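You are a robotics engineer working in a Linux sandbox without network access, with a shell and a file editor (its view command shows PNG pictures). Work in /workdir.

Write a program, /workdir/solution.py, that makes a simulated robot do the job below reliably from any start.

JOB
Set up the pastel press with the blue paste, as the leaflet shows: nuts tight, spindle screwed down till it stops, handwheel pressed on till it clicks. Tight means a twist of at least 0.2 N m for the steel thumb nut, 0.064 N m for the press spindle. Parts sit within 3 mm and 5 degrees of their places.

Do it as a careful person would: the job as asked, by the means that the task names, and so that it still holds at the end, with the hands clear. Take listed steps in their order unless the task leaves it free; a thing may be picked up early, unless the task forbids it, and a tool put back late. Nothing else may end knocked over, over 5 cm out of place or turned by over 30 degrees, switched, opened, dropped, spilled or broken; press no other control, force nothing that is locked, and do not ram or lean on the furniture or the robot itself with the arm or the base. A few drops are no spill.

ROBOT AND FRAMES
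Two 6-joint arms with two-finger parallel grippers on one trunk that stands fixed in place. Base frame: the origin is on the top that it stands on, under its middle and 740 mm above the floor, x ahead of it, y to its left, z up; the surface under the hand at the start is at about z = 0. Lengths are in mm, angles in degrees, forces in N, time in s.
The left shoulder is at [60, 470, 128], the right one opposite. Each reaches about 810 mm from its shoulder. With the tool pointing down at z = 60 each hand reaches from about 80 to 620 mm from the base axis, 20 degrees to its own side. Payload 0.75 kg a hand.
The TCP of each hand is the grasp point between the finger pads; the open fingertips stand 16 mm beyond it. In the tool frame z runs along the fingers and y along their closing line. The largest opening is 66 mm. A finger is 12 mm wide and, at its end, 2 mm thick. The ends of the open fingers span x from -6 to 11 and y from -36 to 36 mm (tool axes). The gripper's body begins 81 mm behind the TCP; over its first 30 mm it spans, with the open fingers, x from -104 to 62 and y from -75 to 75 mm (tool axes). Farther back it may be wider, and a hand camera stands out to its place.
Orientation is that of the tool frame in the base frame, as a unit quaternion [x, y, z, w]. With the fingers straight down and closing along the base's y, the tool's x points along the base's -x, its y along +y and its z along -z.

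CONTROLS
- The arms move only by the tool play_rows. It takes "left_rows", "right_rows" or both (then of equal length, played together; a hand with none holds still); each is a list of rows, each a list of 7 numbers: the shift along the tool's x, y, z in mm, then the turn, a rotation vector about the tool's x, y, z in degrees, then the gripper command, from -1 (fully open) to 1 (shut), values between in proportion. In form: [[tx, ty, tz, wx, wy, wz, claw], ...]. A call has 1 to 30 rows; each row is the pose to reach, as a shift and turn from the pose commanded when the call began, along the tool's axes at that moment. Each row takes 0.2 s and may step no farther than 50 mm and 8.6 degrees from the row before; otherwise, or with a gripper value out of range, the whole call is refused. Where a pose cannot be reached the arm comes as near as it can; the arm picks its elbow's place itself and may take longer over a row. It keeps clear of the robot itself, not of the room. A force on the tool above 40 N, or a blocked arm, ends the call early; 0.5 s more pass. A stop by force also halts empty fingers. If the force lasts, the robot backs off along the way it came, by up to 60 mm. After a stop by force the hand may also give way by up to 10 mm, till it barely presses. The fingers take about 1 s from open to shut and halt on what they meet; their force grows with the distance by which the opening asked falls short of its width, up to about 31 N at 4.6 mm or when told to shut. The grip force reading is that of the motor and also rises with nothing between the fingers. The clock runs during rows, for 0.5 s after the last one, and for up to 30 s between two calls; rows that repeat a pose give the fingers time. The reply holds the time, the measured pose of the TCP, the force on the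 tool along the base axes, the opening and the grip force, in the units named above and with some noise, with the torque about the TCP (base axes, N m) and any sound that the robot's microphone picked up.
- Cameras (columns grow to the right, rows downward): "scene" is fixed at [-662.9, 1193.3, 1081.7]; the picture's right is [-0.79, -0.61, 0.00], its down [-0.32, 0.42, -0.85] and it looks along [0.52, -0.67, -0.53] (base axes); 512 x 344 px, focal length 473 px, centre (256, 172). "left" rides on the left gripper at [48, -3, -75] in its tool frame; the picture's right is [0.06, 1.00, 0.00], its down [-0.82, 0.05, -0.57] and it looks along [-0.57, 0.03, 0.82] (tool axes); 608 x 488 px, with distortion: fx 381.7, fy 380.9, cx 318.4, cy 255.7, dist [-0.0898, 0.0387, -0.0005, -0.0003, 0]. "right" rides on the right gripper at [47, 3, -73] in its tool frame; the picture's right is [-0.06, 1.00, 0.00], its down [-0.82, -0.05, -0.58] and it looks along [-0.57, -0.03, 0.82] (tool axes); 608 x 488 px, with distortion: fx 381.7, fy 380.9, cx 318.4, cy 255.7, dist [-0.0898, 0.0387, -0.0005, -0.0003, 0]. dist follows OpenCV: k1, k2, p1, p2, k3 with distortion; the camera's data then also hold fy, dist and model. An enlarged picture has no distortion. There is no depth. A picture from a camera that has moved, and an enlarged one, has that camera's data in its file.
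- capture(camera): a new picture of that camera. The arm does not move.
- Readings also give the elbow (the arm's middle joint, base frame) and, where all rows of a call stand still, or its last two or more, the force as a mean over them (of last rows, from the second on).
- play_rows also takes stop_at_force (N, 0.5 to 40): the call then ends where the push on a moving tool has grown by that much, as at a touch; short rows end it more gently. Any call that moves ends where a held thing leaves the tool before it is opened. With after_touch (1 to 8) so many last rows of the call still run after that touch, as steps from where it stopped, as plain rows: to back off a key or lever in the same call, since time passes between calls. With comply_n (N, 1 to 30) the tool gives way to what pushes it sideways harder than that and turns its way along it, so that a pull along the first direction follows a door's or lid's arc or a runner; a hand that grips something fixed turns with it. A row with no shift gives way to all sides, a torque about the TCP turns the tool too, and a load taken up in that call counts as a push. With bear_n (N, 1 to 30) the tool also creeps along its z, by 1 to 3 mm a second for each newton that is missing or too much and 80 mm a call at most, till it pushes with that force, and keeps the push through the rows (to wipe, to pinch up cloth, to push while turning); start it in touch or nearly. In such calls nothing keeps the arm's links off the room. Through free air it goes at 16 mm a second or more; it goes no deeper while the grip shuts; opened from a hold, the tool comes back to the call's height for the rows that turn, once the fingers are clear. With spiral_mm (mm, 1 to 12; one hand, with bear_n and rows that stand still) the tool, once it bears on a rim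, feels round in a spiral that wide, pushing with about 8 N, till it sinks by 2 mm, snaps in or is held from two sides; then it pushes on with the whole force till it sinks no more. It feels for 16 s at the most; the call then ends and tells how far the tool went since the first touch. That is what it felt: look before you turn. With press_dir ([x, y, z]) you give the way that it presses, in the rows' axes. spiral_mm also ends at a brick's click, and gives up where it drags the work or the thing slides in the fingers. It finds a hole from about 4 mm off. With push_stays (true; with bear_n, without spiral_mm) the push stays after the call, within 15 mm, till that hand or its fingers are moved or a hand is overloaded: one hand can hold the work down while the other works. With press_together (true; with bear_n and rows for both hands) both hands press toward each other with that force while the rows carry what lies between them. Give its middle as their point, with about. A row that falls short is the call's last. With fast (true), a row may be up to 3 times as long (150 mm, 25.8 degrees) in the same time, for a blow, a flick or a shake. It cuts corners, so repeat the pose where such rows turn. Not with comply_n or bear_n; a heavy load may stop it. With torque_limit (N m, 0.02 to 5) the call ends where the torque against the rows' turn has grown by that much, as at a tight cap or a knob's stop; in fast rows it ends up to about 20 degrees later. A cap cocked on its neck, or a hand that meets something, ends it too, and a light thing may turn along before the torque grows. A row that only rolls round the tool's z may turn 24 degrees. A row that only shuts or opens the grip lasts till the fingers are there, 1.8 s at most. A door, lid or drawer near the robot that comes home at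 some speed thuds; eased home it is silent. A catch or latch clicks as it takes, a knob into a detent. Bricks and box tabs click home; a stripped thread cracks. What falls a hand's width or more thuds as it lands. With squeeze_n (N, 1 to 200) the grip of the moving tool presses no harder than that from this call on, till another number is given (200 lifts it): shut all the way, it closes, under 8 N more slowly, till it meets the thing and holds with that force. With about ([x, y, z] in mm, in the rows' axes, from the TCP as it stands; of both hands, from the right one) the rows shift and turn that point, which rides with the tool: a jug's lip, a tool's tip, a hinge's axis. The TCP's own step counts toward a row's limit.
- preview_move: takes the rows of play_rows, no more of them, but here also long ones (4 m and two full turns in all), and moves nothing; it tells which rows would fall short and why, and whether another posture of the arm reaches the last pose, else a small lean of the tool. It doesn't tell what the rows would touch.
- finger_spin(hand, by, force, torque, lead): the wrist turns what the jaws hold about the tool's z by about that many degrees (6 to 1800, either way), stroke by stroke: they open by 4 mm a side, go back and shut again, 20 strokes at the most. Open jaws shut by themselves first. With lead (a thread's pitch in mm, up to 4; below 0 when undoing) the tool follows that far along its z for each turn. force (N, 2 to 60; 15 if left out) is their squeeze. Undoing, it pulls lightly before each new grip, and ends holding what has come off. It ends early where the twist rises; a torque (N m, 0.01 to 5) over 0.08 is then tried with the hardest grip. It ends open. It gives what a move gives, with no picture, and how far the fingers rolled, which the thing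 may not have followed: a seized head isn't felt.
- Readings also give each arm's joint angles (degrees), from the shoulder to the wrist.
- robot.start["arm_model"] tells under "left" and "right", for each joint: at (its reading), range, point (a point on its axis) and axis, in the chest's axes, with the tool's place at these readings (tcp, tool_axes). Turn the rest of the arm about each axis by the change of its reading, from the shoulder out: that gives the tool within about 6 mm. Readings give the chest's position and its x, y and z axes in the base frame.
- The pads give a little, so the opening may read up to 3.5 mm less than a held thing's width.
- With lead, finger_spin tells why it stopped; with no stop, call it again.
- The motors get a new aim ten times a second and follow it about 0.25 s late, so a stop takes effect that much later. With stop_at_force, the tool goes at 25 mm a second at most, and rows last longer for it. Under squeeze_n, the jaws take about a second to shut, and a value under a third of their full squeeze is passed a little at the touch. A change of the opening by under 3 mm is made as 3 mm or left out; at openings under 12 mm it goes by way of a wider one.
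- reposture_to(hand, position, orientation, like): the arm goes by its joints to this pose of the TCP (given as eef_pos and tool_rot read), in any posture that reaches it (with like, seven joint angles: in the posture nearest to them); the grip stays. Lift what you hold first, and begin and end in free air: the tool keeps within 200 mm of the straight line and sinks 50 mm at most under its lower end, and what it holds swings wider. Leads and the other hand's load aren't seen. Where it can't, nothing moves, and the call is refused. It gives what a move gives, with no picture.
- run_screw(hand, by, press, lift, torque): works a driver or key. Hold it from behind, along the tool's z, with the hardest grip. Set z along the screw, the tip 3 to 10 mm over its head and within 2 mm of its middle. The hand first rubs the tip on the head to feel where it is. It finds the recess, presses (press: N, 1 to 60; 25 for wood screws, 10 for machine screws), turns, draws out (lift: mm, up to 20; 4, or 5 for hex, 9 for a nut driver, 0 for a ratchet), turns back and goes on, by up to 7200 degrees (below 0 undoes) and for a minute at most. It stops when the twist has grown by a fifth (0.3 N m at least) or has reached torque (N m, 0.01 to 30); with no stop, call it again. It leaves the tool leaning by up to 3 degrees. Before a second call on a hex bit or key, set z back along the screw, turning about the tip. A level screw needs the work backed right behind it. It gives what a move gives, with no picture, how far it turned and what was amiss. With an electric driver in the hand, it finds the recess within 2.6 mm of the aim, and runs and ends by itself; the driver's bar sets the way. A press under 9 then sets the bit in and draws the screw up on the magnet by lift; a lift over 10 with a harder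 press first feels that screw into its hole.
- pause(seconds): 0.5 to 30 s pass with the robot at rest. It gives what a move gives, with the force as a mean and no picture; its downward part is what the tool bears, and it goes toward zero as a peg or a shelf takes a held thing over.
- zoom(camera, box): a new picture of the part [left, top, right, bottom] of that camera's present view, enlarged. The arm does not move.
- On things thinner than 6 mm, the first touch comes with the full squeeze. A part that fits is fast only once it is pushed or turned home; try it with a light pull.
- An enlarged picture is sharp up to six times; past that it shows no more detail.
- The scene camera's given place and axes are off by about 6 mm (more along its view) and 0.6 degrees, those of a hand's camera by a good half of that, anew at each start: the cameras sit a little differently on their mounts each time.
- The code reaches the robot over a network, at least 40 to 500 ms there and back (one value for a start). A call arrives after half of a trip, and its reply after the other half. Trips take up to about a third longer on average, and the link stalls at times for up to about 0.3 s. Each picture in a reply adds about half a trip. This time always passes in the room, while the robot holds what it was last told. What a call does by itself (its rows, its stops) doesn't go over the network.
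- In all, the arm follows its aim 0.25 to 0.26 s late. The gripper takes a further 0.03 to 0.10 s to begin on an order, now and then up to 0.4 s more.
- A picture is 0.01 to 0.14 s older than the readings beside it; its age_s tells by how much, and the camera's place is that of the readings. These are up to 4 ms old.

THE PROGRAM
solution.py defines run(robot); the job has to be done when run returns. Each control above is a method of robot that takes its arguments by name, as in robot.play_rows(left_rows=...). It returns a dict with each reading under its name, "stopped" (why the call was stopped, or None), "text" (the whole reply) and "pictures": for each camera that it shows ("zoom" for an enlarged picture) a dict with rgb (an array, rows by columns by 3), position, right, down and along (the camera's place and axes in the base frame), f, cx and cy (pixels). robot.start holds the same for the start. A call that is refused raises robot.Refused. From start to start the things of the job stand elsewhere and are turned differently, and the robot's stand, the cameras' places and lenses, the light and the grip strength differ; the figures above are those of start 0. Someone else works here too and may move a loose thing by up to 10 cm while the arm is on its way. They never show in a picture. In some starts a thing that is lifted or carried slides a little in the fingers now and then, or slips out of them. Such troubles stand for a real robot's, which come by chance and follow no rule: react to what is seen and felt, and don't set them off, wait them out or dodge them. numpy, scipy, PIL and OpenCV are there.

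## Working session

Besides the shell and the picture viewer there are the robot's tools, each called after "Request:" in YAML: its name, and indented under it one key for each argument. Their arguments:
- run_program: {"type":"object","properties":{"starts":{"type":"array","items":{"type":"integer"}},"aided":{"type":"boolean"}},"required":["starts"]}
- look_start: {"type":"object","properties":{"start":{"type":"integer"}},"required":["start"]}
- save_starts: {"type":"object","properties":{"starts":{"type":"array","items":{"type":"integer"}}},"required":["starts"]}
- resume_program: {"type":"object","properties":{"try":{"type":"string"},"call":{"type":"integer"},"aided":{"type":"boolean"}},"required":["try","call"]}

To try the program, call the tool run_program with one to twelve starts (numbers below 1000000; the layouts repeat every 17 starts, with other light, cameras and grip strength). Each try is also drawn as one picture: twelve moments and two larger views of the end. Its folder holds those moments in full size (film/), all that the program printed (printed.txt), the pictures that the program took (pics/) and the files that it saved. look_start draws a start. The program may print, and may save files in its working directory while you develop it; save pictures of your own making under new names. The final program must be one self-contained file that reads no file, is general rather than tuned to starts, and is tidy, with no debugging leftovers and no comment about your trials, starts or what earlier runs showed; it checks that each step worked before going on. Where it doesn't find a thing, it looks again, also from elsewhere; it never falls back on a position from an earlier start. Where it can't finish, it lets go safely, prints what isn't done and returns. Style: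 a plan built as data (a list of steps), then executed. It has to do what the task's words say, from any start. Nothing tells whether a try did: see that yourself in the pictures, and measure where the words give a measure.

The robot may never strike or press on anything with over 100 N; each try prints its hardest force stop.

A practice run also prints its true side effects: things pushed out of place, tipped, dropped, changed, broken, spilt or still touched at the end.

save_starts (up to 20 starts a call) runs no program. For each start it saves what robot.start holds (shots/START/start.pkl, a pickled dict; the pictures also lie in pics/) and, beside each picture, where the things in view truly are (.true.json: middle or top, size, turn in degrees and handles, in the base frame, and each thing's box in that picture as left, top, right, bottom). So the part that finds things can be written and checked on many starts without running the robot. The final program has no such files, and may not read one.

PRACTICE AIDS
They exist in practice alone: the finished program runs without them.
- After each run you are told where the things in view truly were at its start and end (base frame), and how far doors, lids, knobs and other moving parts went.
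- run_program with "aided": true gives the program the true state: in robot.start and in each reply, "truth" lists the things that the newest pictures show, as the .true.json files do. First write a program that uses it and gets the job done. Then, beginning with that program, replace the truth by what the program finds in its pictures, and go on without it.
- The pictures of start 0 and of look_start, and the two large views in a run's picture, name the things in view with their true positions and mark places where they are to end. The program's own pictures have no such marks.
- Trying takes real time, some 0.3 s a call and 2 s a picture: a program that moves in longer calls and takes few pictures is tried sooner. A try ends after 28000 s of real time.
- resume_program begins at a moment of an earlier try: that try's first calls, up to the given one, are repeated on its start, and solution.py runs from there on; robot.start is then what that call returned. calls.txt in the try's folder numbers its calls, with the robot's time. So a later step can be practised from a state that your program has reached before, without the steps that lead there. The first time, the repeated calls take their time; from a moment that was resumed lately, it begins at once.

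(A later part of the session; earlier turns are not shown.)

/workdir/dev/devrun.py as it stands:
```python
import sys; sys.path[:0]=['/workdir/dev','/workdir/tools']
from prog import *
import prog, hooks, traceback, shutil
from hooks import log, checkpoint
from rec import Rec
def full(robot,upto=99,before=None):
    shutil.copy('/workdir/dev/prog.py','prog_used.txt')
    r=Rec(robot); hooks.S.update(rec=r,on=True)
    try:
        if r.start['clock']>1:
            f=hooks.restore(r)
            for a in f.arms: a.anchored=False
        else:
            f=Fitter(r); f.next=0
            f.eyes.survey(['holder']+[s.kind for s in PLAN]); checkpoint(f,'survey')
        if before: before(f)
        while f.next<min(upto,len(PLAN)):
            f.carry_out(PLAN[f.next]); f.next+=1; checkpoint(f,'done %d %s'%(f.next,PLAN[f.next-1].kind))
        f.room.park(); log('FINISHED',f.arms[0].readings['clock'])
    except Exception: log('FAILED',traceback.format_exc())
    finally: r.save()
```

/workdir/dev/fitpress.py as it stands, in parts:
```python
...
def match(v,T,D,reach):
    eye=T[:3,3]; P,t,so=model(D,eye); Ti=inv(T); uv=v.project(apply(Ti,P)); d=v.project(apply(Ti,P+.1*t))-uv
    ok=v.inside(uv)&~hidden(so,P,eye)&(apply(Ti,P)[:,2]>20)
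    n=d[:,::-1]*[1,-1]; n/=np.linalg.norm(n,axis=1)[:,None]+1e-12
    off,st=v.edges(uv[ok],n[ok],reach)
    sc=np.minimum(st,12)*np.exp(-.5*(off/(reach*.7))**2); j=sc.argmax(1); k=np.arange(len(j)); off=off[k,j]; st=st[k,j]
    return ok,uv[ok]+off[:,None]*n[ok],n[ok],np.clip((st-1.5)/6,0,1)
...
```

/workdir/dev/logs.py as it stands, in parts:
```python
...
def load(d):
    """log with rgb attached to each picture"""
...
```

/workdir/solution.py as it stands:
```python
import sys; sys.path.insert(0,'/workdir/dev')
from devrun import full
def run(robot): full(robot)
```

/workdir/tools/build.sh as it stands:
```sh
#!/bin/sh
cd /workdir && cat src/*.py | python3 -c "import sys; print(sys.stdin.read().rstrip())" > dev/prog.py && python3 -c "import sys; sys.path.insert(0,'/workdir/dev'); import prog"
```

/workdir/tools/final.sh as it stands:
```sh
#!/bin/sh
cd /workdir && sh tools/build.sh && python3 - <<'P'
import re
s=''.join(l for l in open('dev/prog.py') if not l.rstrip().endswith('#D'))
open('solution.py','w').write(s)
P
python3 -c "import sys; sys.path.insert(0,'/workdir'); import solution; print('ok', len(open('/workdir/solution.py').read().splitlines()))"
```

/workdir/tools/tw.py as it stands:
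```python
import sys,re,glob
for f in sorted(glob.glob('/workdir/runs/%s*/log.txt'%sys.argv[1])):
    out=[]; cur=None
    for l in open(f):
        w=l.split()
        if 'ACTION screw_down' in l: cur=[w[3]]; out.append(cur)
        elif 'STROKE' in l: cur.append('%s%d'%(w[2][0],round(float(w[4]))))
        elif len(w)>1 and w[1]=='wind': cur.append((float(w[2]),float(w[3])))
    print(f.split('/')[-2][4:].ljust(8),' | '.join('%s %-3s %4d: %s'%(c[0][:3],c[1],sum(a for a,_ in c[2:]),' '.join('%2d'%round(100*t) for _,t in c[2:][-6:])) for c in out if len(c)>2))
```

View /workdir/tmp/b.png

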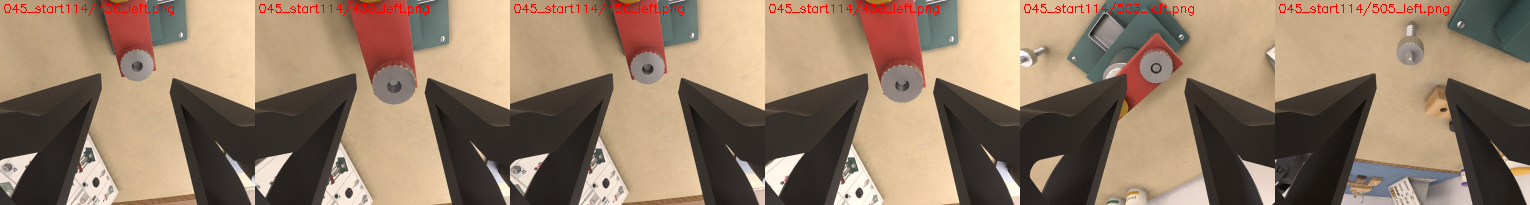

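Request:
run_program:
  starts: [209,210,211,212,213,214,215,216,217,218,219,220]
  aided: true

```text
start 209: the program ran to its end; ended at 1345 s after 604 calls; force stops 0; side effects: none; picture: runs/046_start209/film.png
truly, at the start (base frame, mm): catch tray middle [210.0, 386.0, 8.0], turned -67.0 degrees; brass die middle [205.0, 285.0, 16.0], turned -6.0 degrees; steel barrel middle [468.0, -41.0, 35.0], turned 96.0 degrees; blue paste slug middle [442.0, 194.0, 23.0], turned -13.0 degrees; white piston middle [336.0, 170.0, 16.0], turned -69.0 degrees; red yoke middle [337.0, -279.0, 11.0], turned -146.0 degrees; steel thumb nut middle [425.0, 86.0, 8.0], turned -160.0 degrees; steel thumb nut middle [484.0, -101.0, 8.0], turned -179.0 degrees; press spindle middle [212.0, -230.0, 37.0], turned -154.0 degrees; black handwheel middle [175.0, -155.0, 9.0], turned -149.0 degrees; press leaflet middle [606.0, 293.0, 133.0], turned -92.0 degrees; green paste tub middle [638.0, -495.0, 40.0], turned -95.0 degrees
truly, at the end (base frame, mm): catch tray middle [285.0, -1.0, 16.0], turned 90.0 degrees; steel barrel middle [311.0, -1.0, 93.0], turned 169.0 degrees; white piston middle [310.0, -1.0, 132.0], turned -82.0 degrees; red yoke middle [310.0, -1.0, 167.0], turned 89.0 degrees; steel thumb nut middle [310.0, 58.0, 177.0], turned 157.0 degrees; steel thumb nut middle [310.0, -58.0, 177.0], turned 160.0 degrees; black handwheel middle [310.0, -1.0, 219.0], turned -126.0 degrees; press leaflet middle [606.0, 293.0, 133.0], turned -92.0 degrees

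start 210: the program ran to its end; ended at 1390 s after 602 calls; force stops 0; side effects: none; picture: runs/046_start210/film.png
truly, at the start (base frame, mm): catch tray middle [286.0, 315.0, 8.0], turned -91.0 degrees; brass die middle [407.0, 306.0, 16.0], turned 55.0 degrees; steel barrel middle [472.0, 95.0, 35.0], turned -131.0 degrees; blue paste slug middle [149.0, 347.0, 23.0], turned -160.0 degrees; white piston middle [145.0, 149.0, 16.0], turned -119.0 degrees; red yoke middle [405.0, -270.0, 11.0], turned 133.0 degrees; steel thumb nut middle [119.0, -58.0, 8.0], turned 126.0 degrees; steel thumb nut middle [200.0, -10.0, 8.0], turned 153.0 degrees; press spindle middle [201.0, -259.0, 37.0], turned -146.0 degrees; black handwheel middle [198.0, -183.0, 9.0], turned -29.0 degrees
truly, at the end (base frame, mm): catch tray middle [335.0, 99.0, 16.0], turned 90.0 degrees; brass die middle [360.0, 100.0, 54.0], turned 20.0 degrees; steel barrel middle [360.0, 100.0, 93.0], turned 73.0 degrees; white piston middle [359.0, 100.0, 132.0], turned -95.0 degrees; red yoke middle [360.0, 99.0, 167.0], turned -91.0 degrees; steel thumb nut middle [360.0, 158.0, 177.0], turned 145.0 degrees; steel thumb nut middle [360.0, 42.0, 177.0], turned 147.0 degrees; press spindle middle [360.0, 99.0, 186.0], turned 106.0 degrees; black handwheel middle [360.0, 99.0, 219.0], turned 6.0 degrees; press leaflet middle [625.0, 483.0, 133.0], turned -89.0 degrees

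start 211: the program ran to its end; ended at 1182 s after 618 calls; force stops 0; side effects: none; picture: runs/046_start211/film.png
truly, at the start (base frame, mm): catch tray middle [202.0, -9.0, 8.0], turned -105.0 degrees; brass die middle [404.0, -70.0, 16.0], turned -30.0 degrees; steel barrel middle [315.0, 85.0, 35.0], turned 138.0 degrees; blue paste slug middle [199.0, 174.0, 23.0], turned 64.0 degrees; white piston middle [372.0, 248.0, 16.0], turned 111.0 degrees; red yoke middle [300.0, -455.0, 11.0], turned -164.0 degrees; steel thumb nut middle [38.0, -322.0, 8.0], turned -171.0 degrees; steel thumb nut middle [107.0, -182.0, 8.0], turned 165.0 degrees; press spindle middle [357.0, -326.0, 37.0], turned -11.0 degrees; black handwheel middle [287.0, -312.0, 9.0], turned 64.0 degrees; press leaflet middle [540.0, 202.0, 133.0], turned -86.0 degrees
truly, at the end (base frame, mm): catch tray middle [235.0, -149.0, 16.0], turned -91.0 degrees; brass die middle [259.0, -150.0, 54.0], turned 30.0 degrees; steel barrel middle [260.0, -150.0, 93.0], turned 126.0 degrees; white piston middle [259.0, -150.0, 132.0], turned 51.0 degrees; red yoke middle [260.0, -151.0, 167.0], turned -90.0 degrees; steel thumb nut middle [260.0, -92.0, 177.0], turned -115.0 degrees; steel thumb nut middle [260.0, -208.0, 177.0], turned 96.0 degrees; press spindle middle [260.0, -151.0, 186.0], turned 25.0 degrees; black handwheel middle [260.0, -151.0, 219.0], turned 75.0 degrees; yellow paste tub middle [600.0, -530.0, 40.0], turned -81.0 degrees; press leaflet middle [540.0, 202.0, 133.0], turned -86.0 degrees
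While trying to slide the catch tray under the bridge: the tray has left the fingers.

start 212: the program ran to its end; ended at 1358 s after 673 calls; force stops 0; side effects: none; picture: runs/046_start212/film.png
truly, at the start (base frame, mm): catch tray middle [293.0, 441.0, 8.0], turned -170.0 degrees; brass die middle [294.0, 319.0, 16.0], turned -7.0 degrees; steel barrel middle [247.0, 193.0, 35.0], turned 99.0 degrees; blue paste slug middle [389.0, 122.0, 23.0], turned -53.0 degrees; white piston middle [324.0, 248.0, 16.0], turned -158.0 degrees; red yoke middle [-10.0, -187.0, 11.0], turned 91.0 degrees; steel thumb nut middle [464.0, 1.0, 8.0], turned -111.0 degrees; steel thumb nut middle [81.0, -111.0, 8.0], turned -49.0 degrees; press spindle middle [127.0, -190.0, 37.0], turned -4.0 degrees; black handwheel middle [148.0, -278.0, 9.0], turned 140.0 degrees; press leaflet middle [527.0, 405.0, 133.0], turned -98.0 degrees; green paste tub middle [588.0, -445.0, 40.0], turned -95.0 degrees; purple paste tub middle [600.0, -560.0, 40.0], turned -109.0 degrees; yellow paste tub middle [600.0, -330.0, 40.0], turned -81.0 degrees
truly, at the end (base frame, mm): catch tray middle [234.0, 51.0, 16.0], turned -90.0 degrees; brass die middle [260.0, 49.0, 54.0], turned -31.0 degrees; steel barrel middle [260.0, 49.0, 93.0], turned -32.0 degrees; white piston middle [260.0, 49.0, 132.0], turned 177.0 degrees; red yoke middle [260.0, 49.0, 167.0], turned 89.0 degrees; steel thumb nut middle [260.0, 108.0, 177.0], turned -110.0 degrees; steel thumb nut middle [260.0, -8.0, 177.0], turned 132.0 degrees; black handwheel middle [260.0, 49.0, 219.0], turned -76.0 degrees; press leaflet middle [527.0, 405.0, 133.0], turned -98.0 degrees; green paste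 tub middle [588.0, -445.0, 40.0], turned -95.0 degrees; purple paste tub middle [600.0, -560.0, 40.0], turned -109.0 degrees; yellow paste tub middle [600.0, -330.0, 40.0], turned -81.0 degrees
While trying to set the barrel on the die: the barrel is not where it was.
While trying to screw the spindle down till it stops: the spindle has left the fingers.

start 213: the program ran to its end; ended at 1494 s after 668 calls; force stops 0; side effects: none; picture: runs/046_start213/film.png
truly, at the start (base frame, mm): catch tray middle [283.0, 228.0, 8.0], turned -70.0 degrees; steel barrel middle [398.0, 31.0, 35.0], turned 149.0 degrees; blue paste slug middle [495.0, -6.0, 23.0], turned 101.0 degrees; white piston middle [219.0, 437.0, 16.0], turned 18.0 degrees; red yoke middle [272.0, -490.0, 11.0], turned -86.0 degrees; steel thumb nut middle [440.0, -47.0, 8.0], turned -179.0 degrees; press spindle middle [102.0, -221.0, 37.0], turned -98.0 degrees; black handwheel middle [399.0, -266.0, 9.0], turned 161.0 degrees; press leaflet middle [552.0, 368.0, 133.0], turned -105.0 degrees
truly, at the end (base frame, mm): catch tray middle [285.0, -51.0, 16.0], turned -90.0 degrees; brass die middle [310.0, -50.0, 54.0], turned -107.0 degrees; steel barrel middle [309.0, -50.0, 93.0], turned 89.0 degrees; white piston middle [309.0, -50.0, 132.0], turned 127.0 degrees; red yoke middle [310.0, -51.0, 167.0], turned 90.0 degrees; steel thumb nut middle [310.0, -108.0, 177.0], turned 164.0 degrees; steel thumb nut middle [310.0, 8.0, 177.0], turned 175.0 degrees; black handwheel middle [310.0, -51.0, 219.0], turned -174.0 degrees; press leaflet middle [552.0, 368.0, 133.0], turned -105.0 degrees
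While trying to slide the catch tray under the bridge: the tray is not where it was.
While trying to set the yoke on the posts: the yoke has left the fingers.

start 214: the program ran to its end; ended at 1150 s after 574 calls; force stops 0; side effects: none; picture: runs/046_start214/film.png
truly, at the start (base frame, mm): catch tray middle [90.0, 292.0, 8.0], turned 175.0 degrees; brass die middle [278.0, 230.0, 16.0], turned -3.0 degrees; steel barrel middle [290.0, 61.0, 35.0], turned -2.0 degrees; blue paste slug middle [349.0, -10.0, 23.0], turned 78.0 degrees; white piston middle [280.0, 132.0, 16.0], turned -120.0 degrees; red yoke middle [433.0, -305.0, 11.0], turned 31.0 degrees; steel thumb nut middle [104.0, -326.0, 8.0], turned -23.0 degrees; steel thumb nut middle [96.0, -252.0, 8.0], turned -68.0 degrees; press spindle middle [367.0, -74.0, 37.0], turned -100.0 degrees; black handwheel middle [371.0, -169.0, 9.0], turned 91.0 degrees; press leaflet middle [531.0, 222.0, 133.0], turned -94.0 degrees
truly, at the end (base frame, mm): catch tray middle [235.0, -100.0, 16.0], turned 90.0 degrees; brass die middle [259.0, -101.0, 54.0], turned 117.0 degrees; steel barrel middle [260.0, -101.0, 93.0], turned -137.0 degrees; blue paste slug middle [261.0, -101.0, 93.0], turned 77.0 degrees; white piston middle [261.0, -101.0, 132.0], turned 168.0 degrees; red yoke middle [260.0, -101.0, 167.0], turned 90.0 degrees; steel thumb nut middle [260.0, -42.0, 177.0], turned -176.0 degrees; steel thumb nut middle [260.0, -158.0, 177.0], turned -126.0 degrees; press spindle middle [260.0, -101.0, 186.0], turned -88.0 degrees; black handwheel middle [260.0, -101.0, 219.0], turned 114.0 degrees; press leaflet middle [531.0, 222.0, 133.0], turned -94.0 degrees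; yellow paste tub middle [600.0, -480.0, 40.0], turned -81.0 degrees; green paste tub middle [588.0, -595.0, 40.0], turned -95.0 degrees

start 215: the program ran to its end; ended at 1434 s after 594 calls; force stops 0; side effects: none; picture: runs/046_start215/film.png
truly, at the start (base frame, mm): catch tray middle [143.0, 285.0, 8.0], turned -104.0 degrees; brass die middle [485.0, 110.0, 16.0], turned 21.0 degrees; steel barrel middle [484.0, -24.0, 35.0], turned -55.0 degrees; blue paste slug middle [382.0, 214.0, 23.0], turned 153.0 degrees; white piston middle [269.0, 198.0, 16.0], turned 119.0 degrees; red yoke middle [308.0, -377.0, 11.0], turned 35.0 degrees; steel thumb nut middle [207.0, -256.0, 8.0], turned 15.0 degrees; steel thumb nut middle [249.0, -110.0, 8.0], turned 171.0 degrees; press spindle middle [170.0, -35.0, 37.0], turned 47.0 degrees; black handwheel middle [387.0, -126.0, 9.0], turned -123.0 degrees; press leaflet middle [580.0, 380.0, 133.0], turned -83.0 degrees
truly, at the end (base frame, mm): catch tray middle [285.0, 51.0, 16.0], turned -90.0 degrees; brass die middle [311.0, 50.0, 54.0], turned 130.0 degrees; steel barrel middle [311.0, 50.0, 93.0], turned -164.0 degrees; white piston middle [311.0, 50.0, 132.0], turned 95.0 degrees; red yoke middle [309.0, 49.0, 167.0], turned -90.0 degrees; steel thumb nut middle [310.0, -8.0, 177.0], turned -6.0 degrees; steel thumb nut middle [310.0, 108.0, 177.0], turned 116.0 degrees; press spindle middle [309.0, 49.0, 186.0], turned -64.0 degrees; black handwheel middle [309.0, 49.0, 219.0], turned 153.0 degrees; press leaflet middle [580.0, 380.0, 133.0], turned -83.0 degrees

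start 216: the program ran to its end; ended at 1231 s after 599 calls; force stops 0; side effects: none; picture: runs/046_start216/film.png
truly, at the start (base frame, mm): catch tray middle [227.0, 124.0, 8.0], turned -6.0 degrees; brass die middle [397.0, 206.0, 16.0], turned -100.0 degrees; steel barrel middle [93.0, 129.0, 35.0], turned -90.0 degrees; blue paste slug middle [455.0, 323.0, 23.0], turned 11.0 degrees; white piston middle [514.0, 113.0, 16.0], turned -40.0 degrees; red yoke middle [499.0, -57.0, 11.0], turned 107.0 degrees; steel thumb nut middle [408.0, -146.0, 8.0], turned -14.0 degrees; steel thumb nut middle [175.0, -294.0, 8.0], turned -26.0 degrees; press spindle middle [229.0, -111.0, 37.0], turned 104.0 degrees; black handwheel middle [426.0, -287.0, 9.0], turned -116.0 degrees; press leaflet middle [634.0, 391.0, 133.0], turned -91.0 degrees
truly, at the end (base frame, mm): steel barrel middle [359.0, 1.0, 93.0], turned 88.0 degrees; white piston middle [358.0, 1.0, 132.0], turned -67.0 degrees; red yoke middle [360.0, -1.0, 167.0], turned 90.0 degrees; steel thumb nut middle [360.0, -58.0, 177.0], turned -45.0 degrees; steel thumb nut middle [360.0, 58.0, 177.0], turned 158.0 degrees; black handwheel middle [360.0, -1.0, 219.0], turned -128.0 degrees; press leaflet middle [634.0, 391.0, 133.0], turned -91.0 degrees
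While trying to press the handwheel on till it clicks: the handwheel has left the fingers.

start 217: the program ran to its end; ended at 1297 s after 607 calls; force stops 0; side effects: none; picture: runs/046_start217/film.png
truly, at the start (base frame, mm): catch tray middle [87.0, 173.0, 8.0], turned -36.0 degrees; brass die middle [312.0, 361.0, 16.0], turned 77.0 degrees; steel barrel middle [428.0, 262.0, 35.0], turned -155.0 degrees; blue paste slug middle [300.0, 116.0, 23.0], turned 65.0 degrees; white piston middle [195.0, 220.0, 16.0], turned 4.0 degrees; red yoke middle [28.0, -296.0, 11.0], turned -43.0 degrees; steel thumb nut middle [154.0, -117.0, 8.0], turned -93.0 degrees; steel thumb nut middle [329.0, -182.0, 8.0], turned 18.0 degrees; press spindle middle [216.0, -185.0, 37.0], turned 47.0 degrees; black handwheel middle [390.0, -326.0, 9.0], turned 174.0 degrees; press leaflet middle [578.0, 279.0, 133.0], turned -91.0 degrees; green paste tub middle [638.0, -545.0, 40.0], turned -95.0 degrees
truly, at the end (base frame, mm): catch tray middle [285.0, -51.0, 16.0], turned -89.0 degrees; brass die middle [310.0, -50.0, 54.0], turned 41.0 degrees; steel barrel middle [309.0, -51.0, 93.0], turned -3.0 degrees; white piston middle [309.0, -51.0, 132.0], turned -139.0 degrees; red yoke middle [311.0, -51.0, 167.0], turned -90.0 degrees; steel thumb nut middle [310.0, -108.0, 177.0], turned -123.0 degrees; steel thumb nut middle [310.0, 8.0, 177.0], turned 2.0 degrees; press spindle middle [311.0, -51.0, 186.0], turned 32.0 degrees; black handwheel middle [311.0, -51.0, 219.0], turned -149.0 degrees; press leaflet middle [578.0, 279.0, 133.0], turned -91.0 degrees
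While trying to slide the catch tray under the bridge: the tray has left the fingers.

start 218: the program ran to its end; ended at 1403 s after 637 calls; force stops 0; side effects: none; picture: runs/046_start218/film.png
truly, at the start (base frame, mm): catch tray middle [293.0, 88.0, 8.0], turned 80.0 degrees; brass die middle [183.0, 30.0, 16.0], turned 151.0 degrees; steel barrel middle [402.0, 318.0, 35.0], turned -8.0 degrees; blue paste slug middle [421.0, 167.0, 23.0], turned -92.0 degrees; white piston middle [288.0, 233.0, 16.0], turned -126.0 degrees; red yoke middle [546.0, -136.0, 11.0], turned 115.0 degrees; press spindle middle [184.0, -102.0, 37.0], turned -157.0 degrees; black handwheel middle [433.0, -421.0, 9.0], turned -143.0 degrees; press leaflet middle [596.0, 322.0, 133.0], turned -89.0 degrees
truly, at the end (base frame, mm): catch tray middle [335.0, -99.0, 16.0], turned -90.0 degrees; brass die middle [361.0, -100.0, 54.0], turned 123.0 degrees; steel barrel middle [360.0, -99.0, 93.0], turned 63.0 degrees; white piston middle [360.0, -99.0, 132.0], turned 168.0 degrees; red yoke middle [359.0, -101.0, 167.0], turned -90.0 degrees; steel thumb nut middle [360.0, -158.0, 177.0], turned 29.0 degrees; steel thumb nut middle [360.0, -42.0, 177.0], turned -162.0 degrees; black handwheel middle [359.0, -101.0, 219.0], turned -102.0 degrees; press leaflet middle [596.0, 322.0, 133.0], turned -89.0 degrees
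While trying to slide the catch tray under the bridge: the tray is not where it was.

start 219: the program ran to its end; ended at 1363 s after 586 calls; force stops 0; side effects: none; picture: runs/046_start219/film.png
truly, at the start (base frame, mm): catch tray middle [231.0, 272.0, 8.0], turned -133.0 degrees; brass die middle [37.0, 135.0, 16.0], turned -142.0 degrees; steel barrel middle [384.0, -100.0, 35.0], turned -129.0 degrees; blue paste slug middle [248.0, 372.0, 23.0], turned 174.0 degrees; white piston middle [277.0, 167.0, 16.0], turned 177.0 degrees; red yoke middle [290.0, -278.0, 11.0], turned 74.0 degrees; steel thumb nut middle [147.0, 118.0, 8.0], turned 71.0 degrees; steel thumb nut middle [105.0, -346.0, 8.0], turned 80.0 degrees; press spindle middle [488.0, -285.0, 37.0], turned 105.0 degrees; black handwheel middle [389.0, -233.0, 9.0], turned -45.0 degrees; press leaflet middle [513.0, 405.0, 133.0], turned -85.0 degrees
truly, at the end (base frame, mm): catch tray middle [235.0, -1.0, 16.0], turned -90.0 degrees; brass die middle [260.0, -1.0, 54.0], turned -130.0 degrees; steel barrel middle [261.0, -1.0, 93.0], turned -118.0 degrees; white piston middle [261.0, -1.0, 132.0], turned 164.0 degrees; red yoke middle [260.0, -1.0, 167.0], turned 90.0 degrees; steel thumb nut middle [260.0, -58.0, 177.0], turned 22.0 degrees; steel thumb nut middle [260.0, 58.0, 177.0], turned -84.0 degrees; press spindle middle [260.0, -1.0, 186.0], turned 136.0 degrees; black handwheel middle [260.0, -1.0, 219.0], turned -32.0 degrees; press leaflet middle [513.0, 405.0, 133.0], turned -85.0 degrees; green paste tub middle [588.0, -495.0, 40.0], turned -95.0 degrees; yellow paste tub middle [600.0, -380.0, 40.0], turned -81.0 degrees; purple paste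 tub middle [600.0, -610.0, 40.0], turned -109.0 degrees
While trying to tighten the right thumb nut: the nut is not where it was.

start 220: the program ran to its end; ended at 1374 s after 618 calls; force stops 0; side effects: none; picture: runs/046_start220/film.png
truly, at the start (base frame, mm): catch tray middle [110.0, 149.0, 8.0], turned 108.0 degrees; steel barrel middle [481.0, -12.0, 35.0], turned -40.0 degrees; blue paste slug middle [286.0, 271.0, 23.0], turned -12.0 degrees; white piston middle [390.0, 334.0, 16.0], turned 162.0 degrees; red yoke middle [110.0, -117.0, 11.0], turned -1.0 degrees; steel thumb nut middle [310.0, -193.0, 8.0], turned -117.0 degrees; steel thumb nut middle [479.0, -179.0, 8.0], turned -75.0 degrees; press spindle middle [496.0, -132.0, 37.0], turned 174.0 degrees; press leaflet middle [529.0, 359.0, 133.0], turned -90.0 degrees
truly, at the end (base frame, mm): catch tray middle [285.0, -51.0, 16.0], turned -90.0 degrees; brass die middle [309.0, -51.0, 54.0], turned -100.0 degrees; steel barrel middle [310.0, -52.0, 93.0], turned -108.0 degrees; white piston middle [309.0, -52.0, 132.0], turned 18.0 degrees; red yoke middle [310.0, -51.0, 167.0], turned 90.0 degrees; steel thumb nut middle [310.0, 8.0, 177.0], turned -178.0 degrees; steel thumb nut middle [310.0, -108.0, 177.0], turned -105.0 degrees; press spindle middle [310.0, -51.0, 186.0], turned 172.0 degrees; black handwheel middle [310.0, -51.0, 219.0], turned -5.0 degrees; press leaflet middle [529.0, 359.0, 133.0], turned -90.0 degrees
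While trying to tighten the left thumb nut: the nut is not where it was.
```

```bash
cd /workdir && sh tools/final.sh && cmp solution.py tmp/solution_v4.py && cmp solution.py runs/045_start123/solution.py && echo "identical to the program of run 045"; grep -nE "hooks|#D|open\(|pickle|truth|sys\.path" solution.py; grep -n "^\s*#" solution.py | cut -c1-130
```

```text
ok 2119
identical to the program of run 045
28:# ---------------------------------------------------------------- geometry
96:# ---------------------------------------------------------------- shapes
297:# The face by which each thing is found from above: a rectangle of half sizes x, y, grown by a radius.
322:# The steepest tilt from which each part rights itself, and those at which it can come to rest when it has fallen.
347:# ---------------------------------------------------------------- arm model
477:# ---------------------------------------------------------------- pictures
682:# ---------------------------------------------------------------- calibration
759:# ---------------------------------------------------------------- moving an arm
996:# ---------------------------------------------------------------- keeping clear
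1178:# ---------------------------------------------------------------- finding things
1186:# The space that the arms keep out of until they have looked at it.
1522:# ---------------------------------------------------------------- the plan
1524:# seat: the pose in which the part ends, in the press's frame; onto: the thing that centres it there. Counted from
1525:# the seat, the hand leads the part from entry to release; dive: how far it may enter nose down, to clear other parts.
1526:# actions: the methods of Fitter that do the step.
1546:# How high above its foot the fingertips hold each part, the squeeze in N of those that are soft, and those that are
1547:# too heavy for an arm at full stretch.
1553:# tight: the least twist in N m. The spindle's is above the 0.064 that is asked, since it has to reach its stop too.
1558:# ---------------------------------------------------------------- choosing hand and grip
1775:# ---------------------------------------------------------------- doing the work
1869:    # ---- handling
1992:    # ---- the actions that the plan names
```

```bash
cd /workdir && grep -c FINISHED runs/046_*/log.txt | tr '\n' ' '; echo; python3 tools/tw.py 046 | cut -c1-170; python3 tools/audit.py '046*' 17 | cut -c1-170 | head -30
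```

```text
runs/046_start209/log.txt:1 runs/046_start210/log.txt:1 runs/046_start211/log.txt:1 runs/046_start212/log.txt:1 runs/046_start213/log.txt:1 runs/046_start214/log.txt:1 runs/046_start215/log.txt:1 runs/046_start216/log.txt:1 runs/046_start217/log.txt:1 runs/046_start218/log.txt:1 runs/046_start219/log.txt:1 runs/046_start220/log.txt:1 
start209 nut r0  2248: 14 18 15 24 30 32 | nut l0  2222:  3  4 11 21 29 36 | spi r20 2139:  3 -1  2 14 18 32
start210 nut l10 2209: 15 25 19 13 29 31 | nut l0  2203:  2  5 10 23 26 34 | spi l0  2254:  4 10 12 23 19 31
start211 nut r0  2260:  7  8 10 18 31 33 | nut r0  2184:  8  5  9 19 26 35 | spi r0  2181: 15 23 20 16 24 31
start212 nut l0  2238: 16 29 24 17 13 33 | nut l0  2206:  2  1  8 16 32 38 | spi l0  2176:  6  4  9  8 12 29
start213 nut r0  2213:  8  5 12 19 31 39 | nut l10 2209:  2  3  6 28 24 33 | spi r0  2195:  7  9 15 19 15 41
start214 nut r0  2191:  8  6  6 13 32 33 | nut r0  2227: 24 21 12 21 29 38 | spi r0  2172:  7 13 16 24 17 35
start215 nut r10 2193:  2  0  2 17 25 34 | nut l0  2202:  3  5  2 18 30 30 | spi l0  2225:  0  5  7 16  8 30
start216 nut r0  2200:  6  8 14 10 25 34 | nut l0  2226: 15 18 15 24 23 33 | spi l32 2120: -2 -4 -11 -4 23 42
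start217 nut r0  2256: 15 20 26 28 28 35 | nut l10 2207:  1 -3 -2  5 23 35 | spi r0  2219:  3 -1  7 15 12 42
start218 nut r0  2206:  1  7 16 26 31 33 | nut r10 2179: -2  1  7 18 32 35 | spi r0  2189:  1  7 14 13 14 42
start219 nut r0  2202:  1  6 10 19 32 35 | nut l0  2213:  6 12 21 28 31 31 | spi r0  2203:  1  3  6 15 13 38
start220 nut r0  2234:  4  9 15 22 30 37 | nut l10 2224: 15 19 15 27 25 35 | spi r0  2192:  1  4 11 11 16 39
046_start209 88 deliver tray lower [-2. 5. 10.]
046_start210 
046_start211 141 slide_home tray slide [-12. -10. 8.] | 322 deliver nut lower [ 0. -0. 13.] | 610 MOVED press spindle during press_home handwheel by 3
046_start212 663 MOVED press spindle during press_home handwheel by 3
046_start213 122 slide_home tray slide [-10. 15. 3.]
046_start214 
046_start215 376 deliver nut lower [-1. 2. 13.] | 385 deliver nut lower [-1. 1. 11.] | 585 MOVED press spindle during press_home handwheel by 3
046_start216 
046_start217 596 MOVED press spindle during press_home handwheel by 3
046_start218 125 deliver tray lower [-3. -2. 11.] | 615 MOVED press spindle during deliver handwheel by 3
046_start219 575 MOVED press spindle during press_home handwheel by 3
046_start220 608 MOVED press spindle during press_home handwheel by 3
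```

```bash
cd /workdir && python3 - <<'P'
import pickle,re
for s in (211,215,218,220):
    L=pickle.load(open(f'runs/046_start{s}/log.pkl','rb'))
    acts=[(int(m[1]),m[2]) for l in open(f'runs/046_start{s}/log.txt') if (m:=re.match(r'\[(\d+)\] ACTION (\w+ (?:spindle|handwheel))',l))]
    first=[n for n,a in acts if a=='screw_down spindle'][0]
    print(s,acts[-3:]); print('   ',[(i,t['centre']) for i,(n,kw,r) in enumerate(L) if i>=first for t in r.get('truth',[]) if t['name']=='press spindle'][-5:])
P
echo; for k in "left the fingers" "swung" "not where it was" "Stopped\|could not"; do echo "$k: $(cat runs/045_*/printed.txt | grep -c "$k") in $(grep -l "$k" runs/045_*/printed.txt | wc -l) tries"; done; grep -c "^Done" runs/045_*/printed.txt | cut -d: -f2 | tr '\n' ' '; cmp solution.py runs/045_start112/solution.py && echo final-in-place
```

```text
211 [(506, 'screw_down spindle'), (580, 'deliver handwheel'), (604, 'press_home handwheel')]
    [(614, [260.0, -151.0, 186.0]), (615, [260.0, -151.0, 186.0]), (616, [260.0, -151.0, 186.0]), (617, [260.0, -151.0, 186.0]), (618, [260.0, -151.0, 186.0])]
215 [(485, 'screw_down spindle'), (551, 'deliver handwheel'), (576, 'press_home handwheel')]
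    [(590, [309.0, 49.0, 186.0]), (591, [309.0, 49.0, 186.0]), (592, [309.0, 49.0, 186.0]), (593, [309.0, 49.0, 186.0]), (594, [309.0, 49.0, 186.0])]
218 [(519, 'screw_down spindle'), (595, 'deliver handwheel'), (620, 'press_home handwheel')]
    [(633, [359.0, -101.0, 186.0]), (634, [359.0, -101.0, 186.0]), (635, [359.0, -101.0, 186.0]), (636, [359.0, -101.0, 186.0]), (637, [359.0, -101.0, 186.0])]
220 [(514, 'screw_down spindle'), (578, 'deliver handwheel'), (602, 'press_home handwheel')]
    [(614, [310.0, -51.0, 186.0]), (615, [310.0, -51.0, 186.0]), (616, [310.0, -51.0, 186.0]), (617, [310.0, -51.0, 186.0]), (618, [310.0, -51.0, 186.0])]

left the fingers: 9 in 5 tries
swung: 2 in 2 tries
not where it was: 2 in 2 tries
Stopped\|could not: 0 in 0 tries
10 10 10 10 10 10 10 10 10 10 10 10 final-in-place
```

```bash
cd /workdir && python3 - <<'P'
import pickle,re
for s in (211,215,218,220):
    L=pickle.load(open(f'runs/046_start{s}/log.pkl','rb'))
    first=[int(m[1]) for l in open(f'runs/046_start{s}/log.txt') if (m:=re.match(r'\[(\d+)\] ACTION screw_down spindle',l))][0]
    seen=[(i,t['centre'][2]) for i,(n,kw,r) in enumerate(L) if i>=first for t in r.get('truth',[]) if t['name']=='press spindle']
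    print(s,[(a,b) for a,b in zip(seen,seen[1:]) if a[1]!=b[1]][-3:], [(i,t['foot_top_z']) for i,(n,kw,r) in enumerate(L) for t in r.get('truth',[]) if t['name']=='press spindle' and i in [x[0] for p in [(a,b) for a,b in zip(seen,seen[1:]) if a[1]!=b[1]][-1:] for x in p]])
P
grep -n -B6 -A2 MOVED tools/audit.py | cut -c1-220
```

```text
211 [((553, 187.0), (554, 186.0)), ((609, 186.0), (610, 185.0)), ((613, 185.0), (614, 186.0))] [(613, [149.0, 222.0]), (614, [149.0, 222.0])]
215 [((524, 187.0), (525, 186.0)), ((584, 186.0), (585, 185.0)), ((589, 185.0), (590, 186.0))] [(589, [149.0, 222.0]), (590, [149.0, 222.0])]
218 [((616, 185.0), (617, 186.0)), ((624, 186.0), (625, 185.0)), ((632, 185.0), (633, 186.0))] [(632, [149.0, 222.0]), (633, [149.0, 222.0])]
220 [((554, 187.0), (555, 186.0)), ((607, 186.0), (608, 185.0)), ((613, 185.0), (614, 186.0))] [(613, [149.0, 222.0]), (614, [149.0, 222.0])]
14-    for n,(name,kw,r) in enumerate(L):
15-        if name=='play_rows':
16-            s='left' if 'left_rows' in kw else 'right'; F=np.array(r[s+'_force'])
17-            if (np.linalg.norm(F)>float(sys.argv[2]) or F[2]>10) and not cur.startswith(('press_home','screw')): out.append('%d %s %s %s'%(n,cur,last.get(n,''),F))
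18-        for t in r.get('truth',[]):
19-            c=np.array(t['centre']); k=t['name']; S=seen.setdefault(k,[])
20:            if S and min(np.linalg.norm(c-x) for x in S)>2.5 and k.split()[-1] not in cur and not (k.endswith('nut') and len(S)==1): out.append('%d MOVED %s during %s by %d'%(n,k,cur,min(np.linalg.norm(c-x) for x in S
21-            if not S or min(np.linalg.norm(c-x) for x in S)>2.5: S.append(c)
22-        cur=act.get(n,cur)
```

```bash
cd /workdir && cmp solution.py tmp/solution_v4.py && echo "identical to tested version" && python3 -m py_compile solution.py && echo compiles && wc -l solution.py && grep -nE "open\(|truth|\.pkl|imwrite|\.save\(" solution.py | head; grep -n "^def run" solution.py
```

```text
identical to tested version
compiles
2119 solution.py
2105:def run(robot):
```

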